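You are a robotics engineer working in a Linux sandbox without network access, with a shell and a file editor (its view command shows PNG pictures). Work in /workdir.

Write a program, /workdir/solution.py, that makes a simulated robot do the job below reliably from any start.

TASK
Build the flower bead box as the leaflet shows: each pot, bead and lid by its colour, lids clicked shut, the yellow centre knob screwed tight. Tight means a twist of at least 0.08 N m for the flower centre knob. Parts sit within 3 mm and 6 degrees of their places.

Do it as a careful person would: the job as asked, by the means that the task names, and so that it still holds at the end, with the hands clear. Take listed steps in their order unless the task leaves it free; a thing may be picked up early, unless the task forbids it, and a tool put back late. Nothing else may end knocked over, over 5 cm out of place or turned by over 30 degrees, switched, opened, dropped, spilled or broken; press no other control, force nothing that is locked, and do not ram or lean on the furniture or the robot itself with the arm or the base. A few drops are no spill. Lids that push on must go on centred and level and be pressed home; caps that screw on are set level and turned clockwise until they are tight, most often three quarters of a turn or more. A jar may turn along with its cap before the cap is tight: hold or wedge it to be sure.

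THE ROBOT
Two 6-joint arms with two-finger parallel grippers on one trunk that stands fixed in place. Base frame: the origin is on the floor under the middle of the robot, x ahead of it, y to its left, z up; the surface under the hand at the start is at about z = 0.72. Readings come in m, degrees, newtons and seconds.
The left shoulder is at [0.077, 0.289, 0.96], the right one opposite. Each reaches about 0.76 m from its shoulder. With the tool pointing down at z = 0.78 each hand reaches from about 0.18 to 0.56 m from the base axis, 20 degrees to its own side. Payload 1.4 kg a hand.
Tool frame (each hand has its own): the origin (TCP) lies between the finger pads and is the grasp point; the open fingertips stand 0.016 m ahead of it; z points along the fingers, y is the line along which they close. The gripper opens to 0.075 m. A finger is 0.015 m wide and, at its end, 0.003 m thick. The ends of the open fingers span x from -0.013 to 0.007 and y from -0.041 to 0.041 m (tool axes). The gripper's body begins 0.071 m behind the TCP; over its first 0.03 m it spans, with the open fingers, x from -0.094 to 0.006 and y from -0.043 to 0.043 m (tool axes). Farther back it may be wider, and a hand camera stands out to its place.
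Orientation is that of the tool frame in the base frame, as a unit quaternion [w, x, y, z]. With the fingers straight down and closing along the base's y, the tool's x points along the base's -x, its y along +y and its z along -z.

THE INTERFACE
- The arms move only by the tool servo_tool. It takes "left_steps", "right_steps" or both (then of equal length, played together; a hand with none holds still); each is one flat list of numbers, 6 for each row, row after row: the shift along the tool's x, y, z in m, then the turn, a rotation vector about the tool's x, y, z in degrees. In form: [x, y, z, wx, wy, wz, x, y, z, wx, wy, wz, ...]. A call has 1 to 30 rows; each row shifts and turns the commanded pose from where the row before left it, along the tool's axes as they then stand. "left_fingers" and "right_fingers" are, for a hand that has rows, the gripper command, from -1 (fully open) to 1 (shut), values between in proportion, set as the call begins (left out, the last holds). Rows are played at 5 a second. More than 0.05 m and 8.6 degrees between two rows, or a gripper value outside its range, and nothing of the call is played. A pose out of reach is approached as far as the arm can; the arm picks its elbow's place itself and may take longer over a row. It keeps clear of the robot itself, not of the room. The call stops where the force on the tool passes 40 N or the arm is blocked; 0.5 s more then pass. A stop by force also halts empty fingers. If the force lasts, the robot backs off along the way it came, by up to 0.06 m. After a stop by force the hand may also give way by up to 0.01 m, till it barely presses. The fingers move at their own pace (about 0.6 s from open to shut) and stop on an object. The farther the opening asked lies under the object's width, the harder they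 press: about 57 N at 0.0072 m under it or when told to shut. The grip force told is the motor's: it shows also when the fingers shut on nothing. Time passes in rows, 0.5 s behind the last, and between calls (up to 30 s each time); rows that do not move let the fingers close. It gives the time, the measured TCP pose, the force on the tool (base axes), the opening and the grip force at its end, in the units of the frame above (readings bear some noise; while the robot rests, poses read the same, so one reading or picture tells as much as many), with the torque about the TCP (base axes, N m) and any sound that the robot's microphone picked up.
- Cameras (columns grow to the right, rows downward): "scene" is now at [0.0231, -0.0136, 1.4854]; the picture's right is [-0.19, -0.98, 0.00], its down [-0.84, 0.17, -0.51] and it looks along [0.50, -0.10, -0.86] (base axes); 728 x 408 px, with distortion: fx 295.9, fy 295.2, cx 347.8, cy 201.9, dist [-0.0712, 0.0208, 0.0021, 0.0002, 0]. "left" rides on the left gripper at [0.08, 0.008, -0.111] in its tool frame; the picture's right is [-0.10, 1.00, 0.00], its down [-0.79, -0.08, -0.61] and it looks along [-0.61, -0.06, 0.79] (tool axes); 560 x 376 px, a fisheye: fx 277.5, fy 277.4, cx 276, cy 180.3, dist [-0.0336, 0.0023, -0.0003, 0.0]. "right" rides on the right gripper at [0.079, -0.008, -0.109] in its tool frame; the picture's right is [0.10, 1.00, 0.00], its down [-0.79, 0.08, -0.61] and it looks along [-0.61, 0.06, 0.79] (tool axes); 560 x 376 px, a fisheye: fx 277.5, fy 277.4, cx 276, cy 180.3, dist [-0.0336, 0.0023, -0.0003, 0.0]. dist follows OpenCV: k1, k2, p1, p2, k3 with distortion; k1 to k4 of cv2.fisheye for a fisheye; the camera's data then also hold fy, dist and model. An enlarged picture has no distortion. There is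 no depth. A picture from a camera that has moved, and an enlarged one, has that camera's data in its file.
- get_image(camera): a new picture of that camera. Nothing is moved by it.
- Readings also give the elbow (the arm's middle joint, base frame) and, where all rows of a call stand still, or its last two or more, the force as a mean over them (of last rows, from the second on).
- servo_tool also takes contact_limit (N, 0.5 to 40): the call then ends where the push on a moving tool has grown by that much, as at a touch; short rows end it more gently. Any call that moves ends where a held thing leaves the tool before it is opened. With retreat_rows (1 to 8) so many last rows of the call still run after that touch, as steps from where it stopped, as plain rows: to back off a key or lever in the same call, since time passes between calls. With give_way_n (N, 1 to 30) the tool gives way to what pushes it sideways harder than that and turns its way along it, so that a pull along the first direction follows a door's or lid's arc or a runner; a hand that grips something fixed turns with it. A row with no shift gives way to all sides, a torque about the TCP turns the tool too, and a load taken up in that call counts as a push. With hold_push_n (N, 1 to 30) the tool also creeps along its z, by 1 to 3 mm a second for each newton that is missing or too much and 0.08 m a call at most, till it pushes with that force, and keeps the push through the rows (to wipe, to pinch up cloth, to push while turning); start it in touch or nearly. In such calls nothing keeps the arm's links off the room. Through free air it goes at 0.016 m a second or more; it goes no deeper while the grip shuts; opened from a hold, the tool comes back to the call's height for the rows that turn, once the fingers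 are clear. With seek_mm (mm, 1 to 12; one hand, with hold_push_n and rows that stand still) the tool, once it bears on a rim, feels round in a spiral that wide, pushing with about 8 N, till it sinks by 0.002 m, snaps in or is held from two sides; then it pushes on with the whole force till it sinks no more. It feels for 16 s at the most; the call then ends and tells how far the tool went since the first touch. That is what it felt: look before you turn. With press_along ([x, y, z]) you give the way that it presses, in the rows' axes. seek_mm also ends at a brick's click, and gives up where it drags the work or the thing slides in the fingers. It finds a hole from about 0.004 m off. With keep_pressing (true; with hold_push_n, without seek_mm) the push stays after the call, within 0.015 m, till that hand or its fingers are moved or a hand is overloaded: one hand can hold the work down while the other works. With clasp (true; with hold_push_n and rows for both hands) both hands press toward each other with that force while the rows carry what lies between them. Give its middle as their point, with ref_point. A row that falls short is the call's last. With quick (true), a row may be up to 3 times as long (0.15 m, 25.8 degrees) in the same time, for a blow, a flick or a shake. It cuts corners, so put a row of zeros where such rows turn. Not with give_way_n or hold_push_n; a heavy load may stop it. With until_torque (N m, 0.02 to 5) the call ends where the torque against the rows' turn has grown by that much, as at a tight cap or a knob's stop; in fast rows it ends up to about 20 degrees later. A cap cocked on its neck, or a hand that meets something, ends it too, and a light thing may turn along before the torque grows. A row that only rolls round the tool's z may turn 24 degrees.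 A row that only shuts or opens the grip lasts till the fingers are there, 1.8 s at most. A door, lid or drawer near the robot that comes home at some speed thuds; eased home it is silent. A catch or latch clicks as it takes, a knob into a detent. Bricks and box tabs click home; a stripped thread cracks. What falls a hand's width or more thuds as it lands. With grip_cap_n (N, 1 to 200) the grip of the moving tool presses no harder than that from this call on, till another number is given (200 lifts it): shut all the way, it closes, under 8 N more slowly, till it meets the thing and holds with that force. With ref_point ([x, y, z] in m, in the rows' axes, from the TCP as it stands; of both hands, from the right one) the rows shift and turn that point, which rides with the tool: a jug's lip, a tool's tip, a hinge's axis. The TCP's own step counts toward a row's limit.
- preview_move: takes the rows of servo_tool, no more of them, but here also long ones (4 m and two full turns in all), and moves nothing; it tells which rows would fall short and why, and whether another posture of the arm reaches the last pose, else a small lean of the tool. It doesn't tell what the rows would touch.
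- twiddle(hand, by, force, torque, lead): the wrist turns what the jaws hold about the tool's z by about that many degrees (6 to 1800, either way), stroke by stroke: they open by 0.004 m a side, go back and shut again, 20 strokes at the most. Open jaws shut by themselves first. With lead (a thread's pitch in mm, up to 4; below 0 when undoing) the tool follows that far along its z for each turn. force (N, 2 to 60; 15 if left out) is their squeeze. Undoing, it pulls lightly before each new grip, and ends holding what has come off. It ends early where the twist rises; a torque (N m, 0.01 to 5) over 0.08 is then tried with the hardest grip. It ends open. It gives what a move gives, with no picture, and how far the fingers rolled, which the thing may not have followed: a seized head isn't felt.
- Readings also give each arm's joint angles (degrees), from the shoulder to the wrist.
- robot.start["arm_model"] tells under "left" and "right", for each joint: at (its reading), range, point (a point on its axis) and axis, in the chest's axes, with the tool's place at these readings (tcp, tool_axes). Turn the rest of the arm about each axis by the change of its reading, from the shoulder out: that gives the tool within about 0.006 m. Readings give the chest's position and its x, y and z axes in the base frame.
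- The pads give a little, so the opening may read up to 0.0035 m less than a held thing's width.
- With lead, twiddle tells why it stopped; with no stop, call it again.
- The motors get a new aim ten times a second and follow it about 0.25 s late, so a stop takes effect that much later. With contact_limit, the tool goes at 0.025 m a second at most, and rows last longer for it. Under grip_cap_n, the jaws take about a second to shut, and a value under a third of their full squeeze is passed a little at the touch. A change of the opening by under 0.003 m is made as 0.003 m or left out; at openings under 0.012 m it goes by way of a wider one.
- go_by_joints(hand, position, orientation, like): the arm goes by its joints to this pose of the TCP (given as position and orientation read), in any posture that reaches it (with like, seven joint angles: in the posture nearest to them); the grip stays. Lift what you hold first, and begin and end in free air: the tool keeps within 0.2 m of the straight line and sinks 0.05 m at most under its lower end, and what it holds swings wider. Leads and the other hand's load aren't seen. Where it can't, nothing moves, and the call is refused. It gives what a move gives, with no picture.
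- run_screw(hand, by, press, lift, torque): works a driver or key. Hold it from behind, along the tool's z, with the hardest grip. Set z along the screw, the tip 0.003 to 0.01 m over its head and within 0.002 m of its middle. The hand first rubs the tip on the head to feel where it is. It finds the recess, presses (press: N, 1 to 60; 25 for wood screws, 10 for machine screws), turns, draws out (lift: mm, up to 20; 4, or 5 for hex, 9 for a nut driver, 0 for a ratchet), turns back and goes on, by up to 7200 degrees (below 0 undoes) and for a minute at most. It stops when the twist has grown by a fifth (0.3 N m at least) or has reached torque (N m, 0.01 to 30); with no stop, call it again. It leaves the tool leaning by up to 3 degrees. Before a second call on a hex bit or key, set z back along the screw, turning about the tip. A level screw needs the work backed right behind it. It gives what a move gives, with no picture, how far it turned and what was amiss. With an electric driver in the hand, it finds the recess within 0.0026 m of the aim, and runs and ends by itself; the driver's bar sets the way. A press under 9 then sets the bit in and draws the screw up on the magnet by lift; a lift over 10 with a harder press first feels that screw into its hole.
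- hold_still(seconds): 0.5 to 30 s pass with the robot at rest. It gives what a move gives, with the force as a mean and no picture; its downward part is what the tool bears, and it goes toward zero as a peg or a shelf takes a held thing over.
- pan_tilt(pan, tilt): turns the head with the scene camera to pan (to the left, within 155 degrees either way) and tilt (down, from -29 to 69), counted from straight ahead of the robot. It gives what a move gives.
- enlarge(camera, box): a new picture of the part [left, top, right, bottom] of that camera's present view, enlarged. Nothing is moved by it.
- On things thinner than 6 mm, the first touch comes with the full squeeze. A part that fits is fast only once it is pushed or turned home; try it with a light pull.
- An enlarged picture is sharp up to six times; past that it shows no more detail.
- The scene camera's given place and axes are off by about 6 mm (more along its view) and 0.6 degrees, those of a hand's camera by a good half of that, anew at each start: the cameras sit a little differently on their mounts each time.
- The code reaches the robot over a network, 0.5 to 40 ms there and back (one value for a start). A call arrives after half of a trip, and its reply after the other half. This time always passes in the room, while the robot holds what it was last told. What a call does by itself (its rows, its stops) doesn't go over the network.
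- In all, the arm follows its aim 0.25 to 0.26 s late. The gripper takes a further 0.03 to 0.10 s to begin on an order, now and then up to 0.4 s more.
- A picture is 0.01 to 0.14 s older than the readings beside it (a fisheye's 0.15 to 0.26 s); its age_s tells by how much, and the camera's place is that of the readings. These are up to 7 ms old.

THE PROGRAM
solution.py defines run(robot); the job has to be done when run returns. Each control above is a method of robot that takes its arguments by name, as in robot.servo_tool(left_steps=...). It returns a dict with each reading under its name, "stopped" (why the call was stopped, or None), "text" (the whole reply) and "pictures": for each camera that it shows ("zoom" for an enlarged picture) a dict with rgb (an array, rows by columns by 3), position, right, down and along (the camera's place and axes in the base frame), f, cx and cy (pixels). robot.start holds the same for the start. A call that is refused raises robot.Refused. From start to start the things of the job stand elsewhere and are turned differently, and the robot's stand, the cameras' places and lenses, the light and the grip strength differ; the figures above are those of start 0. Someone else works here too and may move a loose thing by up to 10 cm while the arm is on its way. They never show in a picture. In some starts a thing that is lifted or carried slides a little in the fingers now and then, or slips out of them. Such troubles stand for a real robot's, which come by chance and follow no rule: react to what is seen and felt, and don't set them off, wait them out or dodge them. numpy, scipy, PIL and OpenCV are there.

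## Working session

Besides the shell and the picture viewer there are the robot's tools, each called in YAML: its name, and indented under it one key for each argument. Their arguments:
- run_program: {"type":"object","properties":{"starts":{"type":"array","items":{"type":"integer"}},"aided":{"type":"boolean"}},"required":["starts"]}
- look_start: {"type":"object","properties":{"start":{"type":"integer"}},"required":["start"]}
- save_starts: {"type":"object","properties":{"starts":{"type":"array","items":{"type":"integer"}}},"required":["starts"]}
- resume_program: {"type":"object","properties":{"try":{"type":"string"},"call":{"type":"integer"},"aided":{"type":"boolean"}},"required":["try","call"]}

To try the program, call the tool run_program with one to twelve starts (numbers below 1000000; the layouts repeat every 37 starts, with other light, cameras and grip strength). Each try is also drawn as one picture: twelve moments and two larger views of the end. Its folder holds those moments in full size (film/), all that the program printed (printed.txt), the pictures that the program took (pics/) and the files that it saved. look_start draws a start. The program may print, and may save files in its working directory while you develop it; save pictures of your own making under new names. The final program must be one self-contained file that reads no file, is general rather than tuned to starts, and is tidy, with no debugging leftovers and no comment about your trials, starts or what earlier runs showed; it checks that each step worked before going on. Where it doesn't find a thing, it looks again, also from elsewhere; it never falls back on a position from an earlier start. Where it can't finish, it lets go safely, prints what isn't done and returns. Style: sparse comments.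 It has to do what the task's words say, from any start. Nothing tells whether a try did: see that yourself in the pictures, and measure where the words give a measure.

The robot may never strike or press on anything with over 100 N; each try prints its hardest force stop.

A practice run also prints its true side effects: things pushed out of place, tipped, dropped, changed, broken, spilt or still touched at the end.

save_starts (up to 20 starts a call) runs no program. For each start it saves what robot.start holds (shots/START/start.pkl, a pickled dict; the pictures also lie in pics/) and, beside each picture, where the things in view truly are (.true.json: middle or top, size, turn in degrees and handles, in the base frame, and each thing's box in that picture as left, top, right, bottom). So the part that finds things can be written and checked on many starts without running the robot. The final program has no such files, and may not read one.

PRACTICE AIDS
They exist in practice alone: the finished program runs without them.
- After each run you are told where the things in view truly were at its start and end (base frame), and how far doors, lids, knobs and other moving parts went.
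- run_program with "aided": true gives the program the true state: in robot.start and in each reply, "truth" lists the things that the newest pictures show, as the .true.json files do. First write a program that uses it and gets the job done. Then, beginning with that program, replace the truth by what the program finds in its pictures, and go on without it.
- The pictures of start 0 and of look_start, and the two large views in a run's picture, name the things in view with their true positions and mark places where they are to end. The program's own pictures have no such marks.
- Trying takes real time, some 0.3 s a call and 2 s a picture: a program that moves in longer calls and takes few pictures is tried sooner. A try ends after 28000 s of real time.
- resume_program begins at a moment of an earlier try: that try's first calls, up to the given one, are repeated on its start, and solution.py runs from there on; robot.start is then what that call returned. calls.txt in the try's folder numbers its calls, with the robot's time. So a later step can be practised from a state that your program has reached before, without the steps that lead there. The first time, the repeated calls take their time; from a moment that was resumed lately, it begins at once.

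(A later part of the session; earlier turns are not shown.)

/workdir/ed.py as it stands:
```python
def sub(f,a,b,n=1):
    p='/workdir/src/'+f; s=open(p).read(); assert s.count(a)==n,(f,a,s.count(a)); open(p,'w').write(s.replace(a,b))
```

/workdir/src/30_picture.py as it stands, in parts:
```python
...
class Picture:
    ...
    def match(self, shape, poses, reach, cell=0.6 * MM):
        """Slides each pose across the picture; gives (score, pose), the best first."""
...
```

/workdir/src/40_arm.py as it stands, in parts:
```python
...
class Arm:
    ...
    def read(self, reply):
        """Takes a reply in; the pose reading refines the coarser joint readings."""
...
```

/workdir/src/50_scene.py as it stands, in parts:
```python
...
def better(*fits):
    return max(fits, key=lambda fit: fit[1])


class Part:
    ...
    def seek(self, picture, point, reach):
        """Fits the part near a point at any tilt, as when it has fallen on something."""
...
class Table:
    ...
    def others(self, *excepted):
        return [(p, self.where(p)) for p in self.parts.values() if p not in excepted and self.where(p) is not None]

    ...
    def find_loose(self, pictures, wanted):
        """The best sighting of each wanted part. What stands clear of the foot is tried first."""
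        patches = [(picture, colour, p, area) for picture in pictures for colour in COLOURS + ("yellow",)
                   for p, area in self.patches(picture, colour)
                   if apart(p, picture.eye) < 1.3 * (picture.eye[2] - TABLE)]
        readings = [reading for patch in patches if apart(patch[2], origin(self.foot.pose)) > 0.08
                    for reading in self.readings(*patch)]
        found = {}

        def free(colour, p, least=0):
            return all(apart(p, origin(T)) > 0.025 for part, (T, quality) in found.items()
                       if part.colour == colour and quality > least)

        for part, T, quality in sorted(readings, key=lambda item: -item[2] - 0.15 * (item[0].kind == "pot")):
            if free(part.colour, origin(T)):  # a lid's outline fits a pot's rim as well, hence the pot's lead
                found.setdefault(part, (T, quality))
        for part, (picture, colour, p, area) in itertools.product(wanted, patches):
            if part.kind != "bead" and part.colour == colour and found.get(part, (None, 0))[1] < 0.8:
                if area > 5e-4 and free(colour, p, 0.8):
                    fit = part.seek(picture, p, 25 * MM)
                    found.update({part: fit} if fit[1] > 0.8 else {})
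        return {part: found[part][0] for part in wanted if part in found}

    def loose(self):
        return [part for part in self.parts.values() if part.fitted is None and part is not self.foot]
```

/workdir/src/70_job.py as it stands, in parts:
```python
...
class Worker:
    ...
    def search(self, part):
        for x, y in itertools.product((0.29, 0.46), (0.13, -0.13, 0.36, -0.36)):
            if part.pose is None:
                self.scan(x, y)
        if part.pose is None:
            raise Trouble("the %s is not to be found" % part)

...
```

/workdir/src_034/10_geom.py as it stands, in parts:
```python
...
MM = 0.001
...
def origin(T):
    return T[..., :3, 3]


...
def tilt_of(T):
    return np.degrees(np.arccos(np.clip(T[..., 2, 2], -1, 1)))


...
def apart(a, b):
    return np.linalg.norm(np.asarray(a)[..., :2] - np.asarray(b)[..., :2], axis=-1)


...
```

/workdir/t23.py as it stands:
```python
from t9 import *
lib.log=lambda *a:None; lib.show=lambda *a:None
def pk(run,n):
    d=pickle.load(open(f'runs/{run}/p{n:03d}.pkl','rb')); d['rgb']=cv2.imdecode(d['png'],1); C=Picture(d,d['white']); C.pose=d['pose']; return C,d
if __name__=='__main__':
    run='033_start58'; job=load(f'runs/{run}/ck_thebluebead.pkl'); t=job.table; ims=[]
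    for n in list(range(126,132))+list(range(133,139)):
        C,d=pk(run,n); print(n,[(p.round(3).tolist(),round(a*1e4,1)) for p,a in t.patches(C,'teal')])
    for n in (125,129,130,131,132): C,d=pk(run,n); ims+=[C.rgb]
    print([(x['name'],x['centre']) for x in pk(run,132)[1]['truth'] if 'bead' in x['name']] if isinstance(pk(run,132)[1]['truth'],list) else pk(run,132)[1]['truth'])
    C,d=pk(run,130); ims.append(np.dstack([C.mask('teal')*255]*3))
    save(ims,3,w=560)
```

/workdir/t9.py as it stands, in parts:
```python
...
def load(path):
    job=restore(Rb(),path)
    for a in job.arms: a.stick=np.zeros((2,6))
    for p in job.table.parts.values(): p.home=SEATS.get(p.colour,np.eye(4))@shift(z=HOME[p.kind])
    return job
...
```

```bash
cd /workdir; cat src/30_picture.py
```

```text
# ---------------------------------------------------------------- pictures

HUES = {  # hue from, hue to, least saturation
    "red": (347, 368, 0.5), "orange": (11, 35, 0.55), "yellow": (41, 58, 0.55), "teal": (166, 190, 0.45),
    "blue": (210, 234, 0.5), "purple": (241, 268, 0.28), "pink": (308, 343, 0.17), "mat": (150, 190, 0.2),
}


class Picture:
    def __init__(self, data, white=None, hues=HUES):
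        self.rgb, self.hues = np.ascontiguousarray(data["rgb"]), hues
        u, _, v = np.linalg.svd(np.array([data["right"], data["down"], data["along"]]).T)
        self.pose = shift(*data["position"])
        self.pose[:3, :3] = u @ v
        self.f = np.array([data["f"], data.get("fy", data["f"])])
        self.centre = np.array([data["cx"], data["cy"]])
        self.size = np.array(self.rgb.shape[1::-1])
        self.model, self.k = data.get("model"), data.get("dist")
        self.smooth = cv2.GaussianBlur(self.rgb.astype(np.float32), (0, 0), 0.9)
        self.white = self.grey() if white is None else white
        self.blockers = []
        self.slopes = {}

    def grey(self):
        px = self.smooth.reshape(-1, 3)
        top = px.max(1)
        px = px[(top - px.min(1) < 0.22 * top) & (top < 250)]
        return np.median(px[px.mean(1) > 0.7 * np.percentile(px.mean(1), 90)], 0)

    @property
    def eye(self):
        return origin(self.pose)

    def pixel(self, X):
        k = self.k
        if self.model == "fisheye":
            r = np.hypot(X[..., 0], X[..., 1]) + 1e-12
            a = np.arctan2(r, X[..., 2])
            u = X[..., :2] * (a * np.polyval([k[3], k[2], k[1], k[0], 1], a * a) / r)[..., None]
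        else:
            u = X[..., :2] / np.maximum(X[..., 2:], 1e-3)
            if self.model == "radial":
                x, y = u[..., 0], u[..., 1]
                r2 = x * x + y * y
                g = np.polyval([k[4], k[1], k[0], 1], r2)
                u = np.stack([x * g + 2 * k[2] * x * y + k[3] * (r2 + 2 * x * x),
                              y * g + k[2] * (r2 + 2 * y * y) + 2 * k[3] * x * y], -1)
        return u * self.f + self.centre

    def project(self, points):
        return self.pixel((np.asarray(points, float) - self.eye) @ self.pose[:3, :3])

    def ground(self, uv, z):
        """Where the ray through a pixel meets the height z."""
        X = np.r_[(np.asarray(uv) - self.centre) / self.f, 1.0]
        for _ in range(40):
            X[:2] += (uv - self.pixel(X)) / self.f
        d = self.pose[:3, :3] @ X
        return self.eye + d * (z - self.eye[2]) / min(d[2], -1e-3)

    def slide(self, T, height, doubt=0.0):
        """Moves a pose along the line of sight towards its height: a bead's size tells its distance poorly."""
        ray = origin(T) - self.eye
        step = ray * (height - T[2, 3]) / ray[2]
        own = 0.06 * np.linalg.norm(ray) * ray[2]
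        return shift(*step * own ** 2 / (own ** 2 + doubt ** 2)) @ T if np.linalg.norm(step) < 9 * MM else T

    def scale(self, point):
        """Metres per pixel at a point."""
        return np.linalg.norm(point - self.eye) / self.f[0]

    def inside(self, uv, margin=4):
        return ((uv >= margin) & (uv < self.size - margin)).all(-1)

    def hsv(self):
        return cv2.cvtColor((self.smooth / self.white).astype(np.float32), cv2.COLOR_RGB2HSV)

    def mask(self, colour):
        low, high, saturation = self.hues[colour]
        h, s, v = np.moveaxis(self.hsv, -1, 0)
        found = ((h - low) % 360 < high - low) & (s > saturation) & (v > 0.08)
        return cv2.morphologyEx(found.astype(np.uint8), cv2.MORPH_OPEN, np.ones((3, 3), np.uint8))

    def blobs(self, colour, z):
        """(place, area, cut by the picture's edge) for each patch of a colour, holes filled."""
        found = []
        for contour in cv2.findContours(self.mask(colour), cv2.RETR_EXTERNAL, cv2.CHAIN_APPROX_NONE)[0]:
            m = cv2.moments(contour)
            if m["m00"] > 12:
                p = self.ground(np.array([m["m10"], m["m01"]]) / m["m00"], z)
                area = (m["m00"] + len(contour) / 2) * self.scale(p) ** 2
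                found.append((p, area, not self.inside(contour[:, 0], 2).all()))
        return found

    def sample(self, image, uv):
        flat = uv.reshape(len(uv), -1, 2).astype(np.float32)
        values = cv2.remap(image, flat[..., 0], flat[..., 1], cv2.INTER_LINEAR, borderMode=cv2.BORDER_REPLICATE)
        return values.reshape(*uv.shape[:-1], -1)

    def share(self, colour, points):
        """The share of these points that shows the colour."""
        uv = self.project(points)
        uv = uv[self.inside(uv) & ~self.hidden(points)]
        return self.sample(self.mask(colour), uv).mean() if len(uv) else 0.0

    def hidden(self, points, more=()):
        out = np.zeros(len(points), bool)
        for solid in [*self.blockers, *more]:
            a = points @ solid[:, :3].T + solid[:, 3] + 0.2 * MM
            b = solid[:, :3] @ self.eye + solid[:, 3] + 0.2 * MM
            t = a / np.where(np.abs(a - b) < 1e-12, 1e-12, a - b)
            enter = np.where(a > 0, np.where(b > 0, 2, t), 0).max(1)
            out |= enter < np.where((a <= 0) & (b > 0), t, 1).min(1)
        return out

    def edges(self, shape, T):
        """The shape's edge samples that this picture can show."""
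        eye = apply(inv(T), self.eye)
        E = shape.edges(eye)
        facing = (unit(eye - E[:, :3]) * E[:, 6:9]).sum(1)
        E = E[facing > -1e-9]
        P = apply(T, E[:, :3])
        return E[self.inside(self.project(P)) & ~self.hidden(P, shape.solids_at(T))]

    def trace(self, E, T):
        P = apply(T, E[:, :3])
        uv = self.project(P)
        return uv, unit(self.project(P + 1e-4 * E[:, 3:6] @ T[:3, :3].T) - uv)

    def match(self, shape, poses, reach, cell=0.6 * MM):
        """Slides each pose across the picture; gives (score, pose), the best first."""
        step = max(1, int(round(cell / self.scale(origin(poses[0])))))
        if step not in self.slopes:
            small = cv2.resize(self.smooth, None, fx=1 / step, fy=1 / step, interpolation=cv2.INTER_AREA)
            small = cv2.GaussianBlur(small, (0, 0), 0.6) if step > 1 else small
            gx, gy = cv2.Sobel(small, -1, 1, 0) / 8, cv2.Sobel(small, -1, 0, 1) / 8
            g = np.stack([np.linalg.norm(gx * np.cos(a) + gy * np.sin(a), axis=2)
                          for a in np.arange(12) * np.pi / 12])
            g /= g + 5
            self.slopes[step] = g - 0.8 * g.mean(0)
        k = max(1, int(reach / self.scale(origin(poses[0])) / step))
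        windows = np.lib.stride_tricks.sliding_window_view(
            np.pad(self.slopes[step], ((0, 0), (k, k + 1), (k, k + 1))), (2 * k + 1, 2 * k + 1), (1, 2))
        found = []
        for T in poses:
            E = self.edges(shape, T)
            if len(E) < 12:
                continue
            uv, along = self.trace(E, T)
            way = np.round(np.arctan2(-along[:, 0], along[:, 1]) / np.pi * 12).astype(int) % 12
            i, j = np.round((uv + 0.5) / step - 0.5).astype(int).T
            score = windows[way, j, i].sum(0) / len(E) ** 0.7
            v, u = np.unravel_index(score.argmax(), score.shape)
            depth = (origin(T) - self.eye) @ self.pose[:3, 2]
            move = self.pose[:3, :2] @ (np.array([u - k, v - k]) * step / self.f) * depth
            found.append((score.max(), shift(*move) @ T))
        return sorted(found, key=lambda item: -item[0])

    def fit(self, shape, T, reach=1.5 * MM, slack=(0.02, 0.02, 0.02, 10, 10, 10), about=None):
        """Pulls the shape's edges onto the picture's; gives the pose and the share of edges found."""
        about = T if about is None else about
        stiff = 1 / np.r_[slack[:3], np.radians(slack[3:])] ** 2
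        first = max(reach / self.scale(origin(T)), 2)
        for sigma in np.geomspace(first, 1, int(np.log(first) / 0.45) + 2):
            E = self.edges(shape, T)
            if len(E) < 12:
                return T, 0.0
            uv, along = self.trace(E, T)
            across = np.c_[along[:, 1], -along[:, 0]]
            s = np.arange(-int(2.5 * sigma + 3), int(2.5 * sigma + 3) + 1)
            grid = (uv[:, None, None] + s[:, None, None] * across[:, None, None]
                    + np.linspace(-2.5, 2.5, 5)[:, None] * along[:, None, None])
            profile = self.sample(self.smooth, grid).mean(2)
            g = np.linalg.norm(profile[:, 2:] - profile[:, :-2], axis=2) / 2
            a, b, c = g[:, :-2], g[:, 1:-1], g[:, 2:]
            strength = np.where((b >= a) & (b > c), b * b / (b * b + 6), 0)
            peaks = s[2:-2] + np.clip(0.5 * (a - c) / np.minimum(a - 2 * b + c, -1e-6), -1, 1)
            peaks += (uv * across).sum(1)[:, None]
            for _ in range(3):
                P = apply(T, E[:, :3])
                now = self.project(P)
                miss = peaks - (now * across).sum(1)[:, None]
                best = np.arange(len(E)), (strength * np.exp(-0.5 * (miss / sigma) ** 2)).argmax(1)
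                miss = miss[best]
                weight = strength[best] / (1 + (1.5 * miss / sigma) ** 2) ** 2 / (2 * sigma) ** 2
                G = np.stack([((self.project(P + 1e-5 * d) - now) * across).sum(1) * 1e5 for d in np.eye(3)], 1)
                J = np.c_[G, np.cross(P - origin(T), G)]
                back = np.r_[origin(about) - origin(T), np.radians(rotvec(about @ inv(T)))]
                d = np.linalg.solve((J.T * weight) @ J + np.diag(stiff), J.T @ (weight * miss) + stiff * back)
                T = placed(spin(np.degrees(d[3:])) @ T, origin(T) + d[:3])
        self.last = (E, now + miss[:, None] * across, across, weight)  #D
        return T, np.mean((np.abs(miss) < 1.5) & (strength[best] > 0.2))

    def locate(self, shape, T, reach=3 * MM, depth=0.01, yaws=(0,), tilt=0, slack=None, poses=None):
        """Searches round a pose: sideways by reach, along the view by the share depth."""
        size = np.ptp(shape.fixed[:, :3], axis=0).max()
        scales = 1 + np.linspace(-depth, depth, 1 + 2 * int(round(depth * size / (3 * MM) + 0.3 * (depth > 0))))
        tilts = [spin([a, b, 0]) for a, b in itertools.product({-tilt, 0, tilt}, repeat=2)]
        poses = [t @ T @ turn("z", a) for a in yaws for t in tilts] if poses is None else poses
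        poses = [placed(P, self.eye + (origin(T) - self.eye) * s) for P in poses for s in scales]
        cell = np.clip(size / 100, 0.35 * MM, 1.1 * MM)
        slack = (0.02, 0.02, 0.02, 10, 10, 10) if slack is None else slack
        best = T, 0.0
        for _, guess in self.match(shape, poses, reach, cell)[:max(3, 1800 // len(shape.fixed))] + [(0, T)]:
            found = self.fit(shape, guess, 2 * cell, slack, placed(guess, origin(T)))
            best = max(best, found, key=lambda item: item[1])
            if best[1] > 0.9:
                break
        return best
```

```bash
cd /workdir; cat dbg.py | head -90; sed -n 1860,1878p runs/037_start309/log.txt | cut -c1-200; sed -n 2084,2100p runs/037_start310/log.txt | cut -c1-200;  sed -n 1726,1746p runs/037_start311/log.txt | cut -c1-200
```

```text
import pickle, time
np.set_printoptions(precision=4, suppress=True, linewidth=200)
KEEP = []; TAU = []
CLOCK = [0.0]
def log(*a):
    print('%.0f' % CLOCK[0], *[round(float(x), 3) if isinstance(x, (float, np.floating)) else x for x in a], file=open('log.txt', 'a'))
def keep_picture(arm, data, picture):
    KEEP.append(1); picture.n = len(KEEP)
    d = {k: v for k, v in data.items() if k != 'rgb'}; d['png'] = cv2.imencode('.png', data['rgb'])[1]
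    d.update(pose=picture.pose, white=picture.white, blockers=picture.blockers)
    if arm: d.update(tool=arm.pose, gap=arm.gap, q=arm.q, hand=arm.hand, truth=arm.reply.get('truth'))
    pickle.dump(d, open('p%03d.pkl' % picture.n, 'wb'))
def note_reply(arm):
    CLOCK[0] = arm.reply['time_s']
    if arm.aim is not None and not arm.reply['stopped']:
        near = arm.forward(arm.q + np.vstack([np.zeros(6), np.eye(6) * 0.01]))
        J = np.c_[origin(near[1:]) - origin(near[0]), np.radians(rotvec(near[1:] @ inv(near[0])))] / np.radians(0.01)
        w = np.r_[arm.reply[arm.hand + '_wrist_force'], arm.reply[arm.hand + '_moment']]
        TAU.append((arm.hand, CLOCK[0], arm.aim - arm.q, J @ w, w, arm.q)); pickle.dump(TAU[-1], open('tau.pkl', 'ab'))
    extra = [l for l in arm.reply['text'].split('\n') if not l.startswith(("left_", "right_", "left joints", "right joints", "time_s", "chest", "head", "truth", "stops so"))]
    if extra: log('   REPLY', ' | '.join(extra)[:300])
def show(tag, picture, T, quality):
    log('  see', tag, 'p%d' % picture.n, 'q', quality, (origin(T) * 1e3).round(1), 'yaw', round(float(yaw_of(T)), 1), 'tilt', round(float(tilt_of(T)), 1))
    pickle.dump((tag, picture.n, T, quality), open('fits.pkl', 'ab'))
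import traceback, os
class Counted:
    def __init__(s, robot): s.r = robot; s.n = 0; s.start = robot.start; s.Refused = robot.Refused
    def __getattr__(s, name):
        f = getattr(s.r, name)
        def g(**k):
            s.n += 1
            return f(**k)
        return g
def checkpoint(job, tag):
    skip = ('load', 'robot', 'parts', 'foot', 'knob', 'shape', 'lens', 'arms', 'table', 'plan', 'clicked', 'rng')
    own = lambda o: {k: v for k, v in vars(o).items() if k not in skip}
    pickle.dump(dict(job=own(job), clicked=[p.colour for p in job.clicked], site=job.plan.site, loads=[a.load and (a.load.kind, a.load.colour) for a in job.arms], arms=[own(a) for a in job.arms], table=own(job.table), parts={k: own(p) for k, p in job.table.parts.items()},
                     lens=vars(job.table.lens), start=job.robot.start, n=job.robot.n, mark=next(Table.marks)), open('ck_%s.pkl' % tag, 'wb'))
    log('CHECKPOINT', tag, 'call', job.robot.n)
def restore(robot, path):
    d = pickle.load(open(path, 'rb')); robot.start = d['start']; robot.n = d['n']; job = Job(robot); vars(job).update(d['job']); vars(job.table).update(d['table'])
    job.table.lens = Picture.__new__(Picture); vars(job.table.lens).update(d['lens']); Table.marks = itertools.count(d['mark'])
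    for a, v in zip(job.arms, d['arms']): vars(a).update(v)
    for k, v in d['parts'].items(): vars(job.table.parts[k]).update(v)
    for a, k in zip(job.arms, d.get('loads', [None] * 2)): a.load = k and job.table.parts[k]
    job.plan.site = d.get('site'); job.clicked = {job.table.parts['lid', c] for c in d.get('clicked', [])}
    return job
1710 DROP teal lid [ 0.5728 -0.3852  0.726 ]
1712 TROUBLE test drop
1712 STEP the teal lid real 2700 cpu 276
1712     drift [1.7  0.11 0.01]
1712   see lost teal lid p359 q 0.524 [ 598.8 -403.8  723.9] yaw 100.8 tilt 4.3
1721   foot at [ 0.3334 -0.0287  0.7219] -72.471 0.904
1721   see purple lid p360 q 0.699 [ 296.4 -143.6  719.9] yaw -43.3 tilt 0.0
1721   see purple lid p361 q 0.854 [ 296.2 -143.7  720. ] yaw -51.4 tilt 0.0
1721   see blue lid p361 q 0.592 [284.  109.6 720.1] yaw 36.7 tilt 0.0
1721   see blue lid p362 q 0.709 [287.4 110.9 719.9] yaw 41.4 tilt 0.0
1721   see teal lid p363 q 0.68 [ 573.3 -358.2  725.9] yaw 95.9 tilt 0.0
1721   see orange lid p363 q 0.854 [ 597.3 -404.7  726.1] yaw -3.6 tilt 0.0
1721   see yellow knob p363 q 0.835 [ 551.8 -505.5  726.3] yaw 4.0 tilt 0.1
1721   see sought blue lid p361 q 0.835 [277.7 108.2 746.1] yaw 32.1 tilt 32.3
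1721   see sought teal lid p361 q 0.951 [292.1   6.1 741. ] yaw 137.0 tilt 30.2
1721 TRUTH [('bead', [0.281, -0.064, 0.743], 180), ('bead', [0.347, 0.027, 0.743], 180), ('bead', [0.341, -0.073, 0.744], 59), (' lid', [0.566, -0.361, 0.742], 11), (' lid', [0.276, 0.101, 0.73], 143)
1721 CHECKPOINT after1147 call 1147
1721 STEP the teal lid real 2735 cpu 284
1721 TROUBLE no way to bring the teal lid
2104 STEP the red lid real 3204 cpu 217
2104     drift [-0.24  0.97 -0.07]
2104   see lost red lid p398 q 0.301 [ 548.2 -136.6  729.5] yaw 29.3 tilt 11.1
2115   foot at [ 0.2988 -0.0014  0.7214] 72.514 0.926
2115   see purple lid p399 q 0.981 [ 444.7 -347.7  726.1] yaw -17.9 tilt 0.0
2115   see yellow knob p399 q 0.828 [ 428.7 -448.1  726.2] yaw 0.7 tilt 0.1
2115   see red lid p402 q 0.738 [ 495.4 -190.   725.9] yaw 12.6 tilt 0.0
2115   see purple lid p402 q 0.981 [ 444.5 -347.7  726.2] yaw -19.0 tilt 0.0
2115   see blue lid p402 q 0.971 [ 533.1 -276.3  726.2] yaw 25.5 tilt 0.1
2115   see teal lid p402 q 0.864 [ 532.6 -191.   726. ] yaw -0.5 tilt 0.1
2115   see yellow knob p402 q 0.828 [ 428.6 -448.   726.3] yaw 0.8 tilt 0.2
2115   see red lid p403 q 0.718 [ 495.3 -190.   725.8] yaw 12.8 tilt 0.0
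2115   see teal lid p403 q 0.845 [ 532.5 -191.   726. ] yaw 11.2 tilt 0.0
2115   see sought red lid p400 q 0.874 [334.8  56.1 716.5] yaw 74.2 tilt 37.7
2115   see sought orange lid p400 q 0.854 [365.3  -0.6 745. ] yaw 2.1 tilt 47.8
2115 TRUTH [('bead', [0.348, 0.032, 0.74], 118), ('bead', [0.339, -0.056, 0.755], 129), ('bead', [0.264, -0.03, 0.743], 180), ('bead', [0.264, 0.039, 0.743], 180), (' lid', [0.499, -0.184, 0.743], 13)
2115 CHECKPOINT after1433 call 1433
1347 STEP the purple lid real 2083 cpu 170
1347     drift [-1.36  0.09  0.25]
1347   see lost purple lid p304 q 0.505 [363.3  -6.6 749.7] yaw -14.8 tilt 4.3
1358   foot at [0.3054 0.0005 0.7216] -70.497 0.908
1358   see red pot p305 q 0.531 [ 445.  -209.8  725.9] yaw 54.2 tilt 0.0
1358   see red lid p305 q 1.0 [ 452.6 -217.3  726.2] yaw 15.2 tilt 0.1
1358   see yellow knob p305 q 0.848 [ 432.4 -423.3  726.6] yaw 22.7 tilt 0.1
1358   see red pot p306 q 0.505 [ 445.6 -210.8  726. ] yaw 52.8 tilt 0.0
1358   see red lid p306 q 0.99 [ 452.4 -217.3  726.3] yaw 14.8 tilt 0.1
1358   see purple lid p306 q 0.777 [383.2 -52.3 720. ] yaw 18.0 tilt 0.1
1358   see red pot p308 q 0.547 [ 444.9 -210.2  726. ] yaw 54.7 tilt 0.0
1358   see red lid p308 q 0.99 [ 452.2 -217.3  726.3] yaw 15.0 tilt 0.1
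1358   see blue lid p308 q 0.981 [ 543.3 -233.1  726.2] yaw 25.1 tilt 0.1
1358   see teal lid p308 q 0.981 [ 543.  -147.2  726.4] yaw -9.5 tilt 0.1
1358   see orange lid p308 q 0.961 [ 537.6 -328.9  726.3] yaw -35.0 tilt 0.1
1358   see yellow knob p308 q 0.805 [ 432.1 -423.1  726.7] yaw 18.5 tilt 0.1
1358   see teal lid p309 q 0.981 [ 543.2 -147.1  726.2] yaw -10.1 tilt 0.1
1358   see red pot p310 q 1.0 [533.6 324.2 726. ] yaw 141.0 tilt 0.1
1358   see sought purple lid p306 q 0.893 [375.8   2.3 735.3] yaw 2.1 tilt 40.9
1358 TRUTH [(' lid', [0.381, -0.04, 0.738], 13)]
1358 CHECKPOINT after967 call 967
```

```bash
cd /workdir; cat > t30.py <<'EOF'
import glob,re,collections,numpy as np
Q=collections.defaultdict(list)
for f in sorted(glob.glob('runs/03[35]_*/log.txt')+glob.glob('runs/03[01]_*/log.txt')):
    cur=None
    def flush():
        if cur:
            for k,v in cur.items(): Q[k[1]].append((v,f[5:18],k[0]))
    for l in open(f):
        if 'foot at' in l: flush(); cur={}; continue
        m=re.match(r'\d+\s+see (\w+) (pot|lid|knob) p\d+ q ([\d.]+) .*tilt ([\d.]+)',l)
        if cur is not None:
            if m: cur[m[1],m[2]]=max(cur.get((m[1],m[2]),0),float(m[3]))
            else: flush(); cur=None
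for k,v in Q.items():
    q=np.array([x[0] for x in v]); print(k,len(q),np.histogram(q,[0,.45,.5,.55,.6,.65,.7,.75,.8,.85,.9,1.01])[0]); print('   ',sorted(v)[:12])
EOF
python3 t30.py
```

```text
pot 1184 [   2    7   11    5    4    1    0   10    4   16 1124]
    [(0.436, '030_start113/', 'blue'), (0.449, '030_start124/', 'red'), (0.457, '030_start124/', 'red'), (0.457, '030_start124/', 'red'), (0.468, '030_start124/', 'red'), (0.468, '030_start124/', 'red'), (0.475, '030_start124/', 'red'), (0.477, '030_start113/', 'purple'), (0.486, '031_start124/', 'red'), (0.5, '030_start124/', 'red'), (0.508, '030_start122/', 'orange'), (0.513, '030_start124/', 'purple')]
lid 1231 [   0    0    0    0    0    0    0    6   20   74 1131]
    [(0.767, '033_start66/l', 'blue'), (0.786, '033_start66/l', 'blue'), (0.786, '033_start66/l', 'blue'), (0.786, '033_start66/l', 'blue'), (0.796, '033_start30/l', 'blue'), (0.796, '033_start66/l', 'blue'), (0.806, '033_start30/l', 'blue'), (0.806, '033_start30/l', 'blue'), (0.806, '033_start30/l', 'blue'), (0.806, '033_start66/l', 'blue'), (0.825, '033_start30/l', 'blue'), (0.825, '033_start66/l', 'red')]
knob 248 [  0   0   0   0   0   2   4   1 119 121   1]
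    [(0.692, '035_start308/', 'yellow'), (0.693, '035_start308/', 'yellow'), (0.702, '035_start308/', 'yellow'), (0.707, '035_start308/', 'yellow'), (0.712, '035_start308/', 'yellow'), (0.716, '035_start308/', 'yellow'), (0.789, '030_start124/', 'yellow'), (0.804, '035_start299/', 'yellow'), (0.804, '035_start299/', 'yellow'), (0.808, '030_start124/', 'yellow'), (0.808, '035_start299/', 'yellow'), (0.809, '035_start299/', 'yellow')]
```

```bash
cd /workdir; ls runs | sed 's/_start.*//' | uniq -c | tr '\n' ' '; echo; grep -H -i "left the fingers\|left the tool\|turned in the fingers\|not seen in the fingers\|slipped\|dropped" runs/0[12]*/printed.txt runs/03[0-6]*/printed.txt | cut -c1-200 | head -50
```

```text
      1 002       1 003       1 004       1 005       1 006       1 007       2 008       2 009       2 010       1 011       8 012       1 013       1 014       1 015       1 016       1 017       1 018       1 019       1 020       8 021       1 022      12 023       1 024      12 025       1 026       1 027      12 028       1 029      12 030       1 031      12 032      12 033      12 034      12 035       1 036       4 037 
runs/021_start15/printed.txt:Trouble: stopped in row 7 (left hand): the held thing left the tool; the commanded pose is now the measured one
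runs/023_start16/printed.txt:Trouble with the foot: stopped in row 11 (left hand): the held thing left the tool; the commanded pose is now the measured one
runs/028_start83/printed.txt:Trouble with the foot: stopped in row 24 (left hand): the held thing left the tool; the commanded pose is now the measured one
runs/032_start31/printed.txt:Trouble with the blue bead: stopped in row 14 (left hand): the held thing left the tool; the commanded pose is now the measured one
runs/035_start303/printed.txt:Trouble with the purple pot: stopped in row 6 (left hand): the held thing left the tool; the commanded pose is now the measured one
runs/035_start303/printed.txt:Trouble with the teal pot: stopped in row 10 (left hand): the held thing left the tool; the commanded pose is now the measured one
```

```bash
cd /workdir; cat > e40.py <<'EOF'
from ed import sub
sub('50_scene.py','''        found = {}

        def free(colour, p, least=0):
            return all(apart(p, origin(T)) > 0.025 for part, (T, quality) in found.items()
                       if part.colour == colour and quality > least)
''','''        found = {part: (T, 1.0) for part, T in self.others() if part.fitted is not None}

        def free(colour, p, least=0, room=0.025):
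            return all(apart(p, origin(T)) > room for part, (T, quality) in found.items()
                       if part.colour == colour and quality > least)
''')
sub('50_scene.py','''        for part, (picture, colour, p, area) in itertools.product(wanted, patches):
            if part.kind != "bead" and part.colour == colour and found.get(part, (None, 0))[1] < 0.8:
                if area > 5e-4 and free(colour, p, 0.8):
                    fit = part.seek(picture, p, 25 * MM)
                    found.update({part: fit} if fit[1] > 0.8 else {})
''','''        for part in wanted:
            if part.kind != "bead" and found.get(part, (None, 0))[1] < 0.65:
                fits = [part.seek(picture, p, 25 * MM) for picture, colour, p, area in patches
                        if colour == part.colour and area > 5e-4 and free(colour, p, 0.65)]
                fits = [(T, quality) for T, quality in fits if quality > 0.8 and free(part.colour, origin(T), 0.65, 0.03)]
                found.update({part: better(*fits)} if fits else {})
''')
EOF
python3 e40.py; cat > t31.py <<'EOF'
from t23 import *
import re,ast,sys
def surveys(run):
    L=open(f'runs/{run}/log.txt').read().split('\n'); out=[]
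    for i,l in enumerate(L):
        m=re.search(r'CHECKPOINT after(\d+)',l)
        if m:
            j=i
            while 'foot at' not in L[j]: j-=1
            k=j
            while k>0 and not re.search(r' p(\d+) q',L[k]): k-=1
            ns=[int(x) for l2 in L[j:i] for x in re.findall(r' p(\d+) q',l2)]
            out.append((int(m[1]),ns,ast.literal_eval(L[i-1].split('TRUTH ')[1]) if 'TRUTH' in L[i-1] else None))
    return out
for s in map(int,sys.argv[1:]):
    run=f'037_start{s}'; seen=None
    scene=[n for n in range(1,600) if os.path.exists(f'runs/{run}/p{n:03d}.pkl') and 'hand' not in pickle.load(open(f'runs/{run}/p{n:03d}.pkl','rb'))]
    groups=[scene[i:i+6] for i in range(0,len(scene),6)]
    for call,ns,truth in surveys(run):
        big=[x for x in truth if x[0]!='bead']
        if not big or not ns or str(big)==seen: continue
        seen=str(big)
        g=[g for g in groups if ns[0] in g][0]
        job=load(f'runs/{run}/ck_after{call}.pkl'); t=job.table
        P=[pk(run,n)[0] for n in g]
        for C in P: C.hues=t.hues
        t0=time.time(); F=t.find_loose(P,t.loose())
        print(s,call,'t',round(time.time()-t0),'truth',big)
        for p,T in F.items():
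            if p.kind!='bead' and (tilt_of(T)>3 or min(apart(origin(T),x[1]) for x in big)<0.03): print('      ',p,origin(T).round(3),round(tilt_of(T)))
        print('       missing',[str(p) for p in t.loose() if p not in F and p.kind!='bead'],flush=True)
EOF
(OMP_NUM_THREADS=1 python3 t31.py 309 310 > t31a.out 2>&1 &) ; OMP_NUM_THREADS=1 timeout 550 python3 t31.py 311 312 > t31b.out 2>&1; cat t31a.out t31b.out | cut -c1-220
```

```text
309 230 t 2 truth [(' pot', [0.438, 0.106, 0.736], 9)]
       purple pot [0.453 0.112 0.72 ] 0
       missing []
309 924 t 1 truth [(' lid', [0.323, -0.049, 0.772], 27)]
       missing ['red lid']
309 998 t 1 truth [(' lid', [0.285, -0.139, 0.73], 156)]
       purple lid [ 0.296 -0.144  0.72 ] 0
       missing []
309 1069 t 1 truth [(' lid', [0.276, 0.099, 0.73], 143), (' lid', [0.285, -0.139, 0.73], 156)]
       purple lid [ 0.296 -0.144  0.72 ] 0
       blue lid [0.287 0.109 0.72 ] 0
       missing []
309 1115 t 1 truth [(' lid', [0.276, 0.101, 0.73], 143), (' lid', [0.285, -0.139, 0.73], 156)]
       purple lid [ 0.296 -0.144  0.72 ] 0
       blue lid [0.287 0.111 0.72 ] 0
       missing []
309 1147 t 1 truth [(' lid', [0.566, -0.361, 0.742], 11), (' lid', [0.276, 0.101, 0.73], 143), (' lid', [0.285, -0.139, 0.73], 156)]
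       purple lid [ 0.296 -0.144  0.72 ] 0
       blue lid [0.287 0.111 0.72 ] 0
       teal lid [ 0.573 -0.358  0.726] 0
       missing []
309 1199 t 6 truth [(' lid', [0.276, 0.101, 0.73], 143), (' lid', [0.279, -0.127, 0.73], 156)]
       purple lid [ 0.291 -0.132  0.72 ] 0
       blue lid [0.279 0.108 0.744] 32
       missing []
310 404 t 4 truth [(' pot', [0.468, 0.28, 0.753], 40)]
       teal pot [0.447 0.266 0.737] 55
       missing []
310 1358 t 1 truth [(' lid', [0.381, 0.051, 0.742], 60)]
       missing ['orange lid']
310 1433 t 1 truth [(' lid', [0.499, -0.184, 0.743], 13), (' lid', [0.381, 0.051, 0.742], 60)]
       red lid [ 0.495 -0.19   0.726] 0
       missing ['orange lid']
310 1486 t 1 truth [(' lid', [0.499, -0.184, 0.743], 13), (' lid', [0.381, 0.051, 0.742], 60), (' lid', [0.498, -0.272, 0.743], 13)]
       red lid [ 0.495 -0.19   0.726] 0
       purple lid [ 0.494 -0.283  0.726] 0
       missing ['orange lid']
310 1548 t 1 truth [(' lid', [0.499, -0.184, 0.743], 13), (' lid', [0.381, 0.051, 0.742], 60), (' lid', [0.525, -0.256, 0.745], 24), (' lid', [0.539, -0.291, 0.738], 143)]
       red lid [ 0.495 -0.19   0.726] 0
       purple lid [ 0.534 -0.3    0.726] 0
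       blue lid [ 0.525 -0.267  0.726] 0
       missing ['orange lid']
310 1624 t 9 truth [(' lid', [0.516, -0.185, 0.736], 156), (' lid', [0.381, 0.051, 0.742], 60), (' lid', [0.328, 0.032, 0.765], 10), (' lid', [0.525, -0.257, 0.745], 24), (' lid', [0.539, -0.291, 0.738], 143)]
       red lid [ 0.497 -0.188  0.738] 22
       purple lid [ 0.535 -0.3    0.726] 0
       blue lid [ 0.52  -0.265  0.726] 0
       teal lid [0.322 0.027 0.754] 10
       missing ['orange lid']
310 1659 t 3 truth [(' lid', [0.516, -0.185, 0.736], 156), (' lid', [0.381, 0.051, 0.742], 56), (' lid', [0.328, 0.032, 0.765], 10), (' lid', [0.525, -0.257, 0.745], 24), (' lid', [0.539, -0.291, 0.738], 143)]
       red lid [ 0.503 -0.19   0.726] 0
       purple lid [ 0.536 -0.3    0.726] 0
       blue lid [ 0.52  -0.265  0.726] 0
       teal lid [0.323 0.027 0.75 ] 9
       missing ['orange lid']
310 1793 t 3 truth [(' lid', [0.516, -0.185, 0.736], 156), (' lid', [0.382, 0.051, 0.741], 55), (' lid', [0.328, 0.032, 0.765], 10), (' lid', [0.525, -0.257, 0.745], 24), (' lid', [0.539, -0.291, 0.738], 143)]
       red lid [ 0.504 -0.19   0.726] 0
       purple lid [ 0.535 -0.3    0.726] 0
       blue lid [ 0.522 -0.258  0.726] 0
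       teal lid [0.324 0.027 0.75 ] 9
       missing ['orange lid']
310 2031 t 6 truth [(' lid', [0.516, -0.185, 0.736], 156), (' lid', [0.383, 0.045, 0.738], 19), (' lid', [0.333, 0.025, 0.765], 11), (' lid', [0.525, -0.257, 0.745], 24), (' lid', [0.539, -0.291, 0.738], 143)]
       red lid [ 0.506 -0.191  0.726] 0
       purple lid [ 0.534 -0.3    0.726] 0
       blue lid [ 0.52  -0.265  0.726] 0
       orange lid [0.368 0.033 0.727] 18
       missing ['teal lid']
310 2084 t 4 truth [(' lid', [0.516, -0.185, 0.736], 156), (' lid', [0.383, 0.041, 0.738], 19), (' lid', [0.332, 0.023, 0.765], 12), (' lid', [0.525, -0.257, 0.745], 24), (' lid', [0.539, -0.291, 0.738], 143)]
       red lid [ 0.504 -0.191  0.726] 0
       purple lid [ 0.535 -0.3    0.726] 0
       blue lid [ 0.525 -0.267  0.726] 0
       teal lid [0.318 0.012 0.727] 91
       orange lid [0.37 0.03 0.72] 0
       missing []
311 229 t 4 truth [(' pot', [0.557, 0.333, 0.754], 42)]
       red pot [0.548 0.332 0.745] 41
       missing []
311 282 t 2 truth [(' pot', [0.392, 0.287, 0.743], 16)]
       purple pot [0.391 0.276 0.72 ] 0
       missing []
311 366 t 4 truth [(' pot', [0.538, 0.297, 0.749], 66)]
       red pot [0.533 0.324 0.726] 0
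       blue pot [0.54  0.298 0.748] 66
       missing []
311 515 t 1 truth [(' pot', [0.365, 0.268, 0.741], 20)]
       orange pot [0.366 0.254 0.72 ] 0
       missing []
311 967 t 1 truth [(' lid', [0.381, -0.04, 0.738], 13)]
       purple lid [ 0.383 -0.052  0.72 ] 0
       missing []
311 1029 t 4 truth [(' lid', [0.452, -0.227, 0.747], 35), (' lid', [0.381, -0.04, 0.738], 13)]
       red lid [ 0.452 -0.217  0.726] 0
       purple lid [ 0.383 -0.052  0.72 ] 0
       blue lid [ 0.438 -0.221  0.764] 33
       missing []
311 1178 t 6 truth [(' lid', [0.434, -0.439, 0.743], 53), (' lid', [0.456, -0.229, 0.745], 44), (' lid', [0.381, -0.04, 0.738], 13)]
       red lid [ 0.452 -0.217  0.726] 0
       purple lid [ 0.383 -0.052  0.72 ] 0
       blue lid [ 0.457 -0.234  0.726] 0
       orange lid [ 0.434 -0.444  0.741] 50
       yellow knob [ 0.432 -0.423  0.727] 0
       missing []
311 1203 t 9 truth [(' lid', [0.439, -0.434, 0.744], 49), (' lid', [0.456, -0.228, 0.745], 44), (' lid', [0.381, -0.04, 0.738], 13)]
       red lid [ 0.452 -0.217  0.726] 0
       purple lid [ 0.384 -0.052  0.72 ] 0
       blue lid [ 0.442 -0.222  0.76 ] 38
       orange lid [ 0.426 -0.42   0.764] 53
       yellow knob [ 0.433 -0.421  0.727] 0
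       missing []
311 1252 t 4 truth [(' lid', [0.412, -0.47, 0.73], 143), (' lid', [0.456, -0.228, 0.745], 44), (' lid', [0.381, -0.04, 0.738], 13)]
       red lid [ 0.452 -0.217  0.726] 0
       purple lid [ 0.383 -0.052  0.72 ] 0
       blue lid [ 0.453 -0.229  0.743] 41
       orange lid [ 0.413 -0.494  0.72 ] 0
       missing []
312 195 t 14 truth [(' pot', [0.361, 0.291, 0.745], 23)]
       red pot [0.374 0.284 0.736] 23
       missing []
312 253 t 4 truth [(' pot', [0.444, 0.363, 0.748], 46)]
       purple pot [0.431 0.343 0.762] 52
       missing []
312 352 t 7 truth [(' pot', [0.34, 0.275, 0.741], 37)]
       blue pot [0.357 0.271 0.738] 39
       missing []
312 436 t 1 truth [(' pot', [0.328, 0.233, 0.735], 6)]
       teal pot [0.329 0.236 0.72 ] 0
       missing []
312 1273 t 1 truth [(' lid', [0.387, -0.095, 0.736], 143)]
       red lid [ 0.399 -0.099  0.726] 0
       missing []
312 1302 t 1 truth [(' lid', [0.389, -0.095, 0.736], 143)]
       red lid [ 0.403 -0.101  0.726] 0
       missing []
312 1341 t 1 truth [(' lid', [0.39, -0.095, 0.736], 143)]
       red lid [ 0.403 -0.097  0.726] 0
       missing []
312 1368 t 1 truth [(' lid', [0.39, -0.095, 0.736], 143), (' lid', [0.449, -0.17, 0.743], 13)]
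       red lid [ 0.407 -0.101  0.726] 0
       purple lid [ 0.466 -0.172  0.726] 0
       missing []
312 1419 t 1 truth [(' lid', [0.39, -0.095, 0.736], 143), (' lid', [0.437, 0.02, 0.778], 18), (' lid', [0.495, -0.195, 0.736], 143)]
       red lid [ 0.4   -0.101  0.726] 0
       purple lid [ 0.501 -0.192  0.726] 0
       missing ['blue lid']
312 1472 t 6 truth [(' lid', [0.39, -0.095, 0.736], 143), (' lid', [0.364, 0.086, 0.752], 67), (' lid', [0.437, 0.02, 0.778], 19), (' lid', [0.495, -0.195, 0.736], 143)]
       red lid [ 0.407 -0.101  0.726] 0
       purple lid [ 0.498 -0.186  0.726] 0
       teal lid [0.368 0.078 0.765] 87
       missing ['blue lid']
312 1513 t 6 truth [(' lid', [0.39, -0.095, 0.736], 143), (' lid', [0.383, 0.087, 0.749], 70), (' lid', [0.437, 0.02, 0.778], 18), (' lid', [0.495, -0.195, 0.736], 143)]
       red lid [ 0.404 -0.103  0.726] 0
       purple lid [ 0.501 -0.192  0.726] 0
       teal lid [0.377 0.073 0.761] 62
       missing ['blue lid']
312 1540 t 6 truth [(' lid', [0.39, -0.095, 0.736], 143), (' lid', [0.38, 0.048, 0.773], 11), (' lid', [0.383, 0.087, 0.749], 70), (' lid', [0.437, 0.02, 0.778], 18), (' lid', [0.495, -0.195, 0.736], 143)]
       red lid [ 0.404 -0.097  0.726] 0
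       purple lid [ 0.51  -0.203  0.726] 0
       missing ['blue lid', 'teal lid', 'orange lid']
312 1632 t 9 truth [(' lid', [0.39, -0.095, 0.736], 143), (' lid', [0.382, 0.088, 0.749], 71), (' lid', [0.437, 0.02, 0.778], 17), (' lid', [0.495, -0.195, 0.736], 143)]
       red lid [ 0.412 -0.104  0.726] 0
       purple lid [ 0.508 -0.195  0.726] 0
       teal lid [0.377 0.073 0.761] 62
       yellow knob [ 0.423 -0.093  0.751] 52
       missing ['blue lid']
```

```bash
cd /workdir; cat > e41.py <<'EOF'
from ed import sub
sub('50_scene.py','''                fits = [(T, quality) for T, quality in fits if quality > 0.8 and free(part.colour, origin(T), 0.65, 0.03)]
''','''                fits = [fit for fit in fits if fit[1] > 0.8 and free(part.colour, origin(fit[0]), 0.65, 0.03)]
''')
EOF
python3 e41.py; python3 build.py final; wc solution.py; awk 'length>120' solution.py; grep -n "log(\|show(\|#D\|keep_picture\|checkpoint\|note_reply" solution.py; sed -n 1,130p solution.py
```

```text
1781 lines
 1781 11112 88642 solution.py
417:        for sigma in np.geomspace(first, 1, int(np.log(first) / 0.45) + 2):
740:        beyond = 0.14 * np.log(np.expm1(np.maximum(np.abs(change), 0.03) / RESPONSE / 0.14))
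"""Builds the flower bead box: foot, five pots, five beads, five lids and the centre knob.

Lengths are in metres and angles in degrees. Poses are 4x4 matrices. The scene camera gives the
layout; the hand cameras calibrate the arms and guide every grasp and insertion.
"""
import collections
import functools
import itertools
import re

import cv2
import numpy as np
from scipy.optimize import least_squares
from scipy.spatial import ConvexHull
from scipy.spatial.transform import Rotation

MM = 0.001
TABLE = 0.72
MAT = TABLE + 6 * MM
COLOURS = ("red", "purple", "blue", "teal", "orange")  # anticlockwise round the foot
UP = np.array([0.0, 0.0, 1.0])


class Trouble(Exception):
    """A step did not go as planned."""


# ---------------------------------------------------------------- geometry

def unit(v):
    return v / (np.linalg.norm(v, axis=-1, keepdims=True) + 1e-12)


def wrap(angle):
    return (angle + 180) % 360 - 180


def shift(x=0.0, y=0.0, z=0.0):
    xyz = np.stack(np.broadcast_arrays(x, y, z), -1)
    T = np.tile(np.eye(4), xyz.shape[:-1] + (1, 1))
    T[..., :3, 3] = xyz
    return T


def turn(axis, angle):
    a = np.radians(angle)
    i, j = {"x": (1, 2), "y": (2, 0), "z": (0, 1)}[axis]
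    T = np.tile(np.eye(4), np.shape(a) + (1, 1))
    T[..., i, i] = T[..., j, j] = np.cos(a)
    T[..., j, i] = np.sin(a)
    T[..., i, j] = -np.sin(a)
    return T


def spin(vector):
    T = np.eye(4)
    T[:3, :3] = cv2.Rodrigues(np.radians(np.asarray(vector, float)))[0]
    return T


def rotvec(T):
    return Rotation.from_matrix(T[..., :3, :3]).as_rotvec(degrees=True)


def inv(T):
    return np.linalg.inv(T)


def apply(T, points):
    return np.asarray(points) @ np.swapaxes(T[..., :3, :3], -1, -2) + (
        T[..., :3, 3] if T.ndim == 2 else T[..., None, :3, 3])


def origin(T):
    return T[..., :3, 3]


def placed(T, position):
    T = T.copy()
    T[..., :3, 3] = position
    return T


def yaw_of(T):
    return np.degrees(np.arctan2(T[..., 1, 0], T[..., 0, 0]))


def tilt_of(T):
    return np.degrees(np.arccos(np.clip(T[..., 2, 2], -1, 1)))


def level(T):
    return shift(*origin(T)) @ turn("z", yaw_of(T))


def raised(T, height):
    return shift(z=height) @ T


def apart(a, b):
    return np.linalg.norm(np.asarray(a)[..., :2] - np.asarray(b)[..., :2], axis=-1)


def circle(radius, n=32):
    a = np.arange(n) * 2 * np.pi / n
    return np.c_[np.cos(a), np.sin(a)] * np.reshape(radius, (-1, 1))


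def normals(outline):
    d = unit(np.roll(outline, -1, 0) - outline)
    return np.c_[d[:, 1], -d[:, 0]]


def grow(outline, by):
    n = normals(outline)
    m = np.roll(n, 1, 0)
    return outline + by * (n + m) / (1 + (n * m).sum(1))[:, None]


def lift(outline, *heights):
    return np.vstack([np.c_[outline, np.full(len(outline), z)] for z in heights])


def planes(points):
    return np.unique(ConvexHull(points).equations.round(7), axis=0)


# ---------------------------------------------------------------- shapes

def line(points, step, closed=False, outward=None):
```

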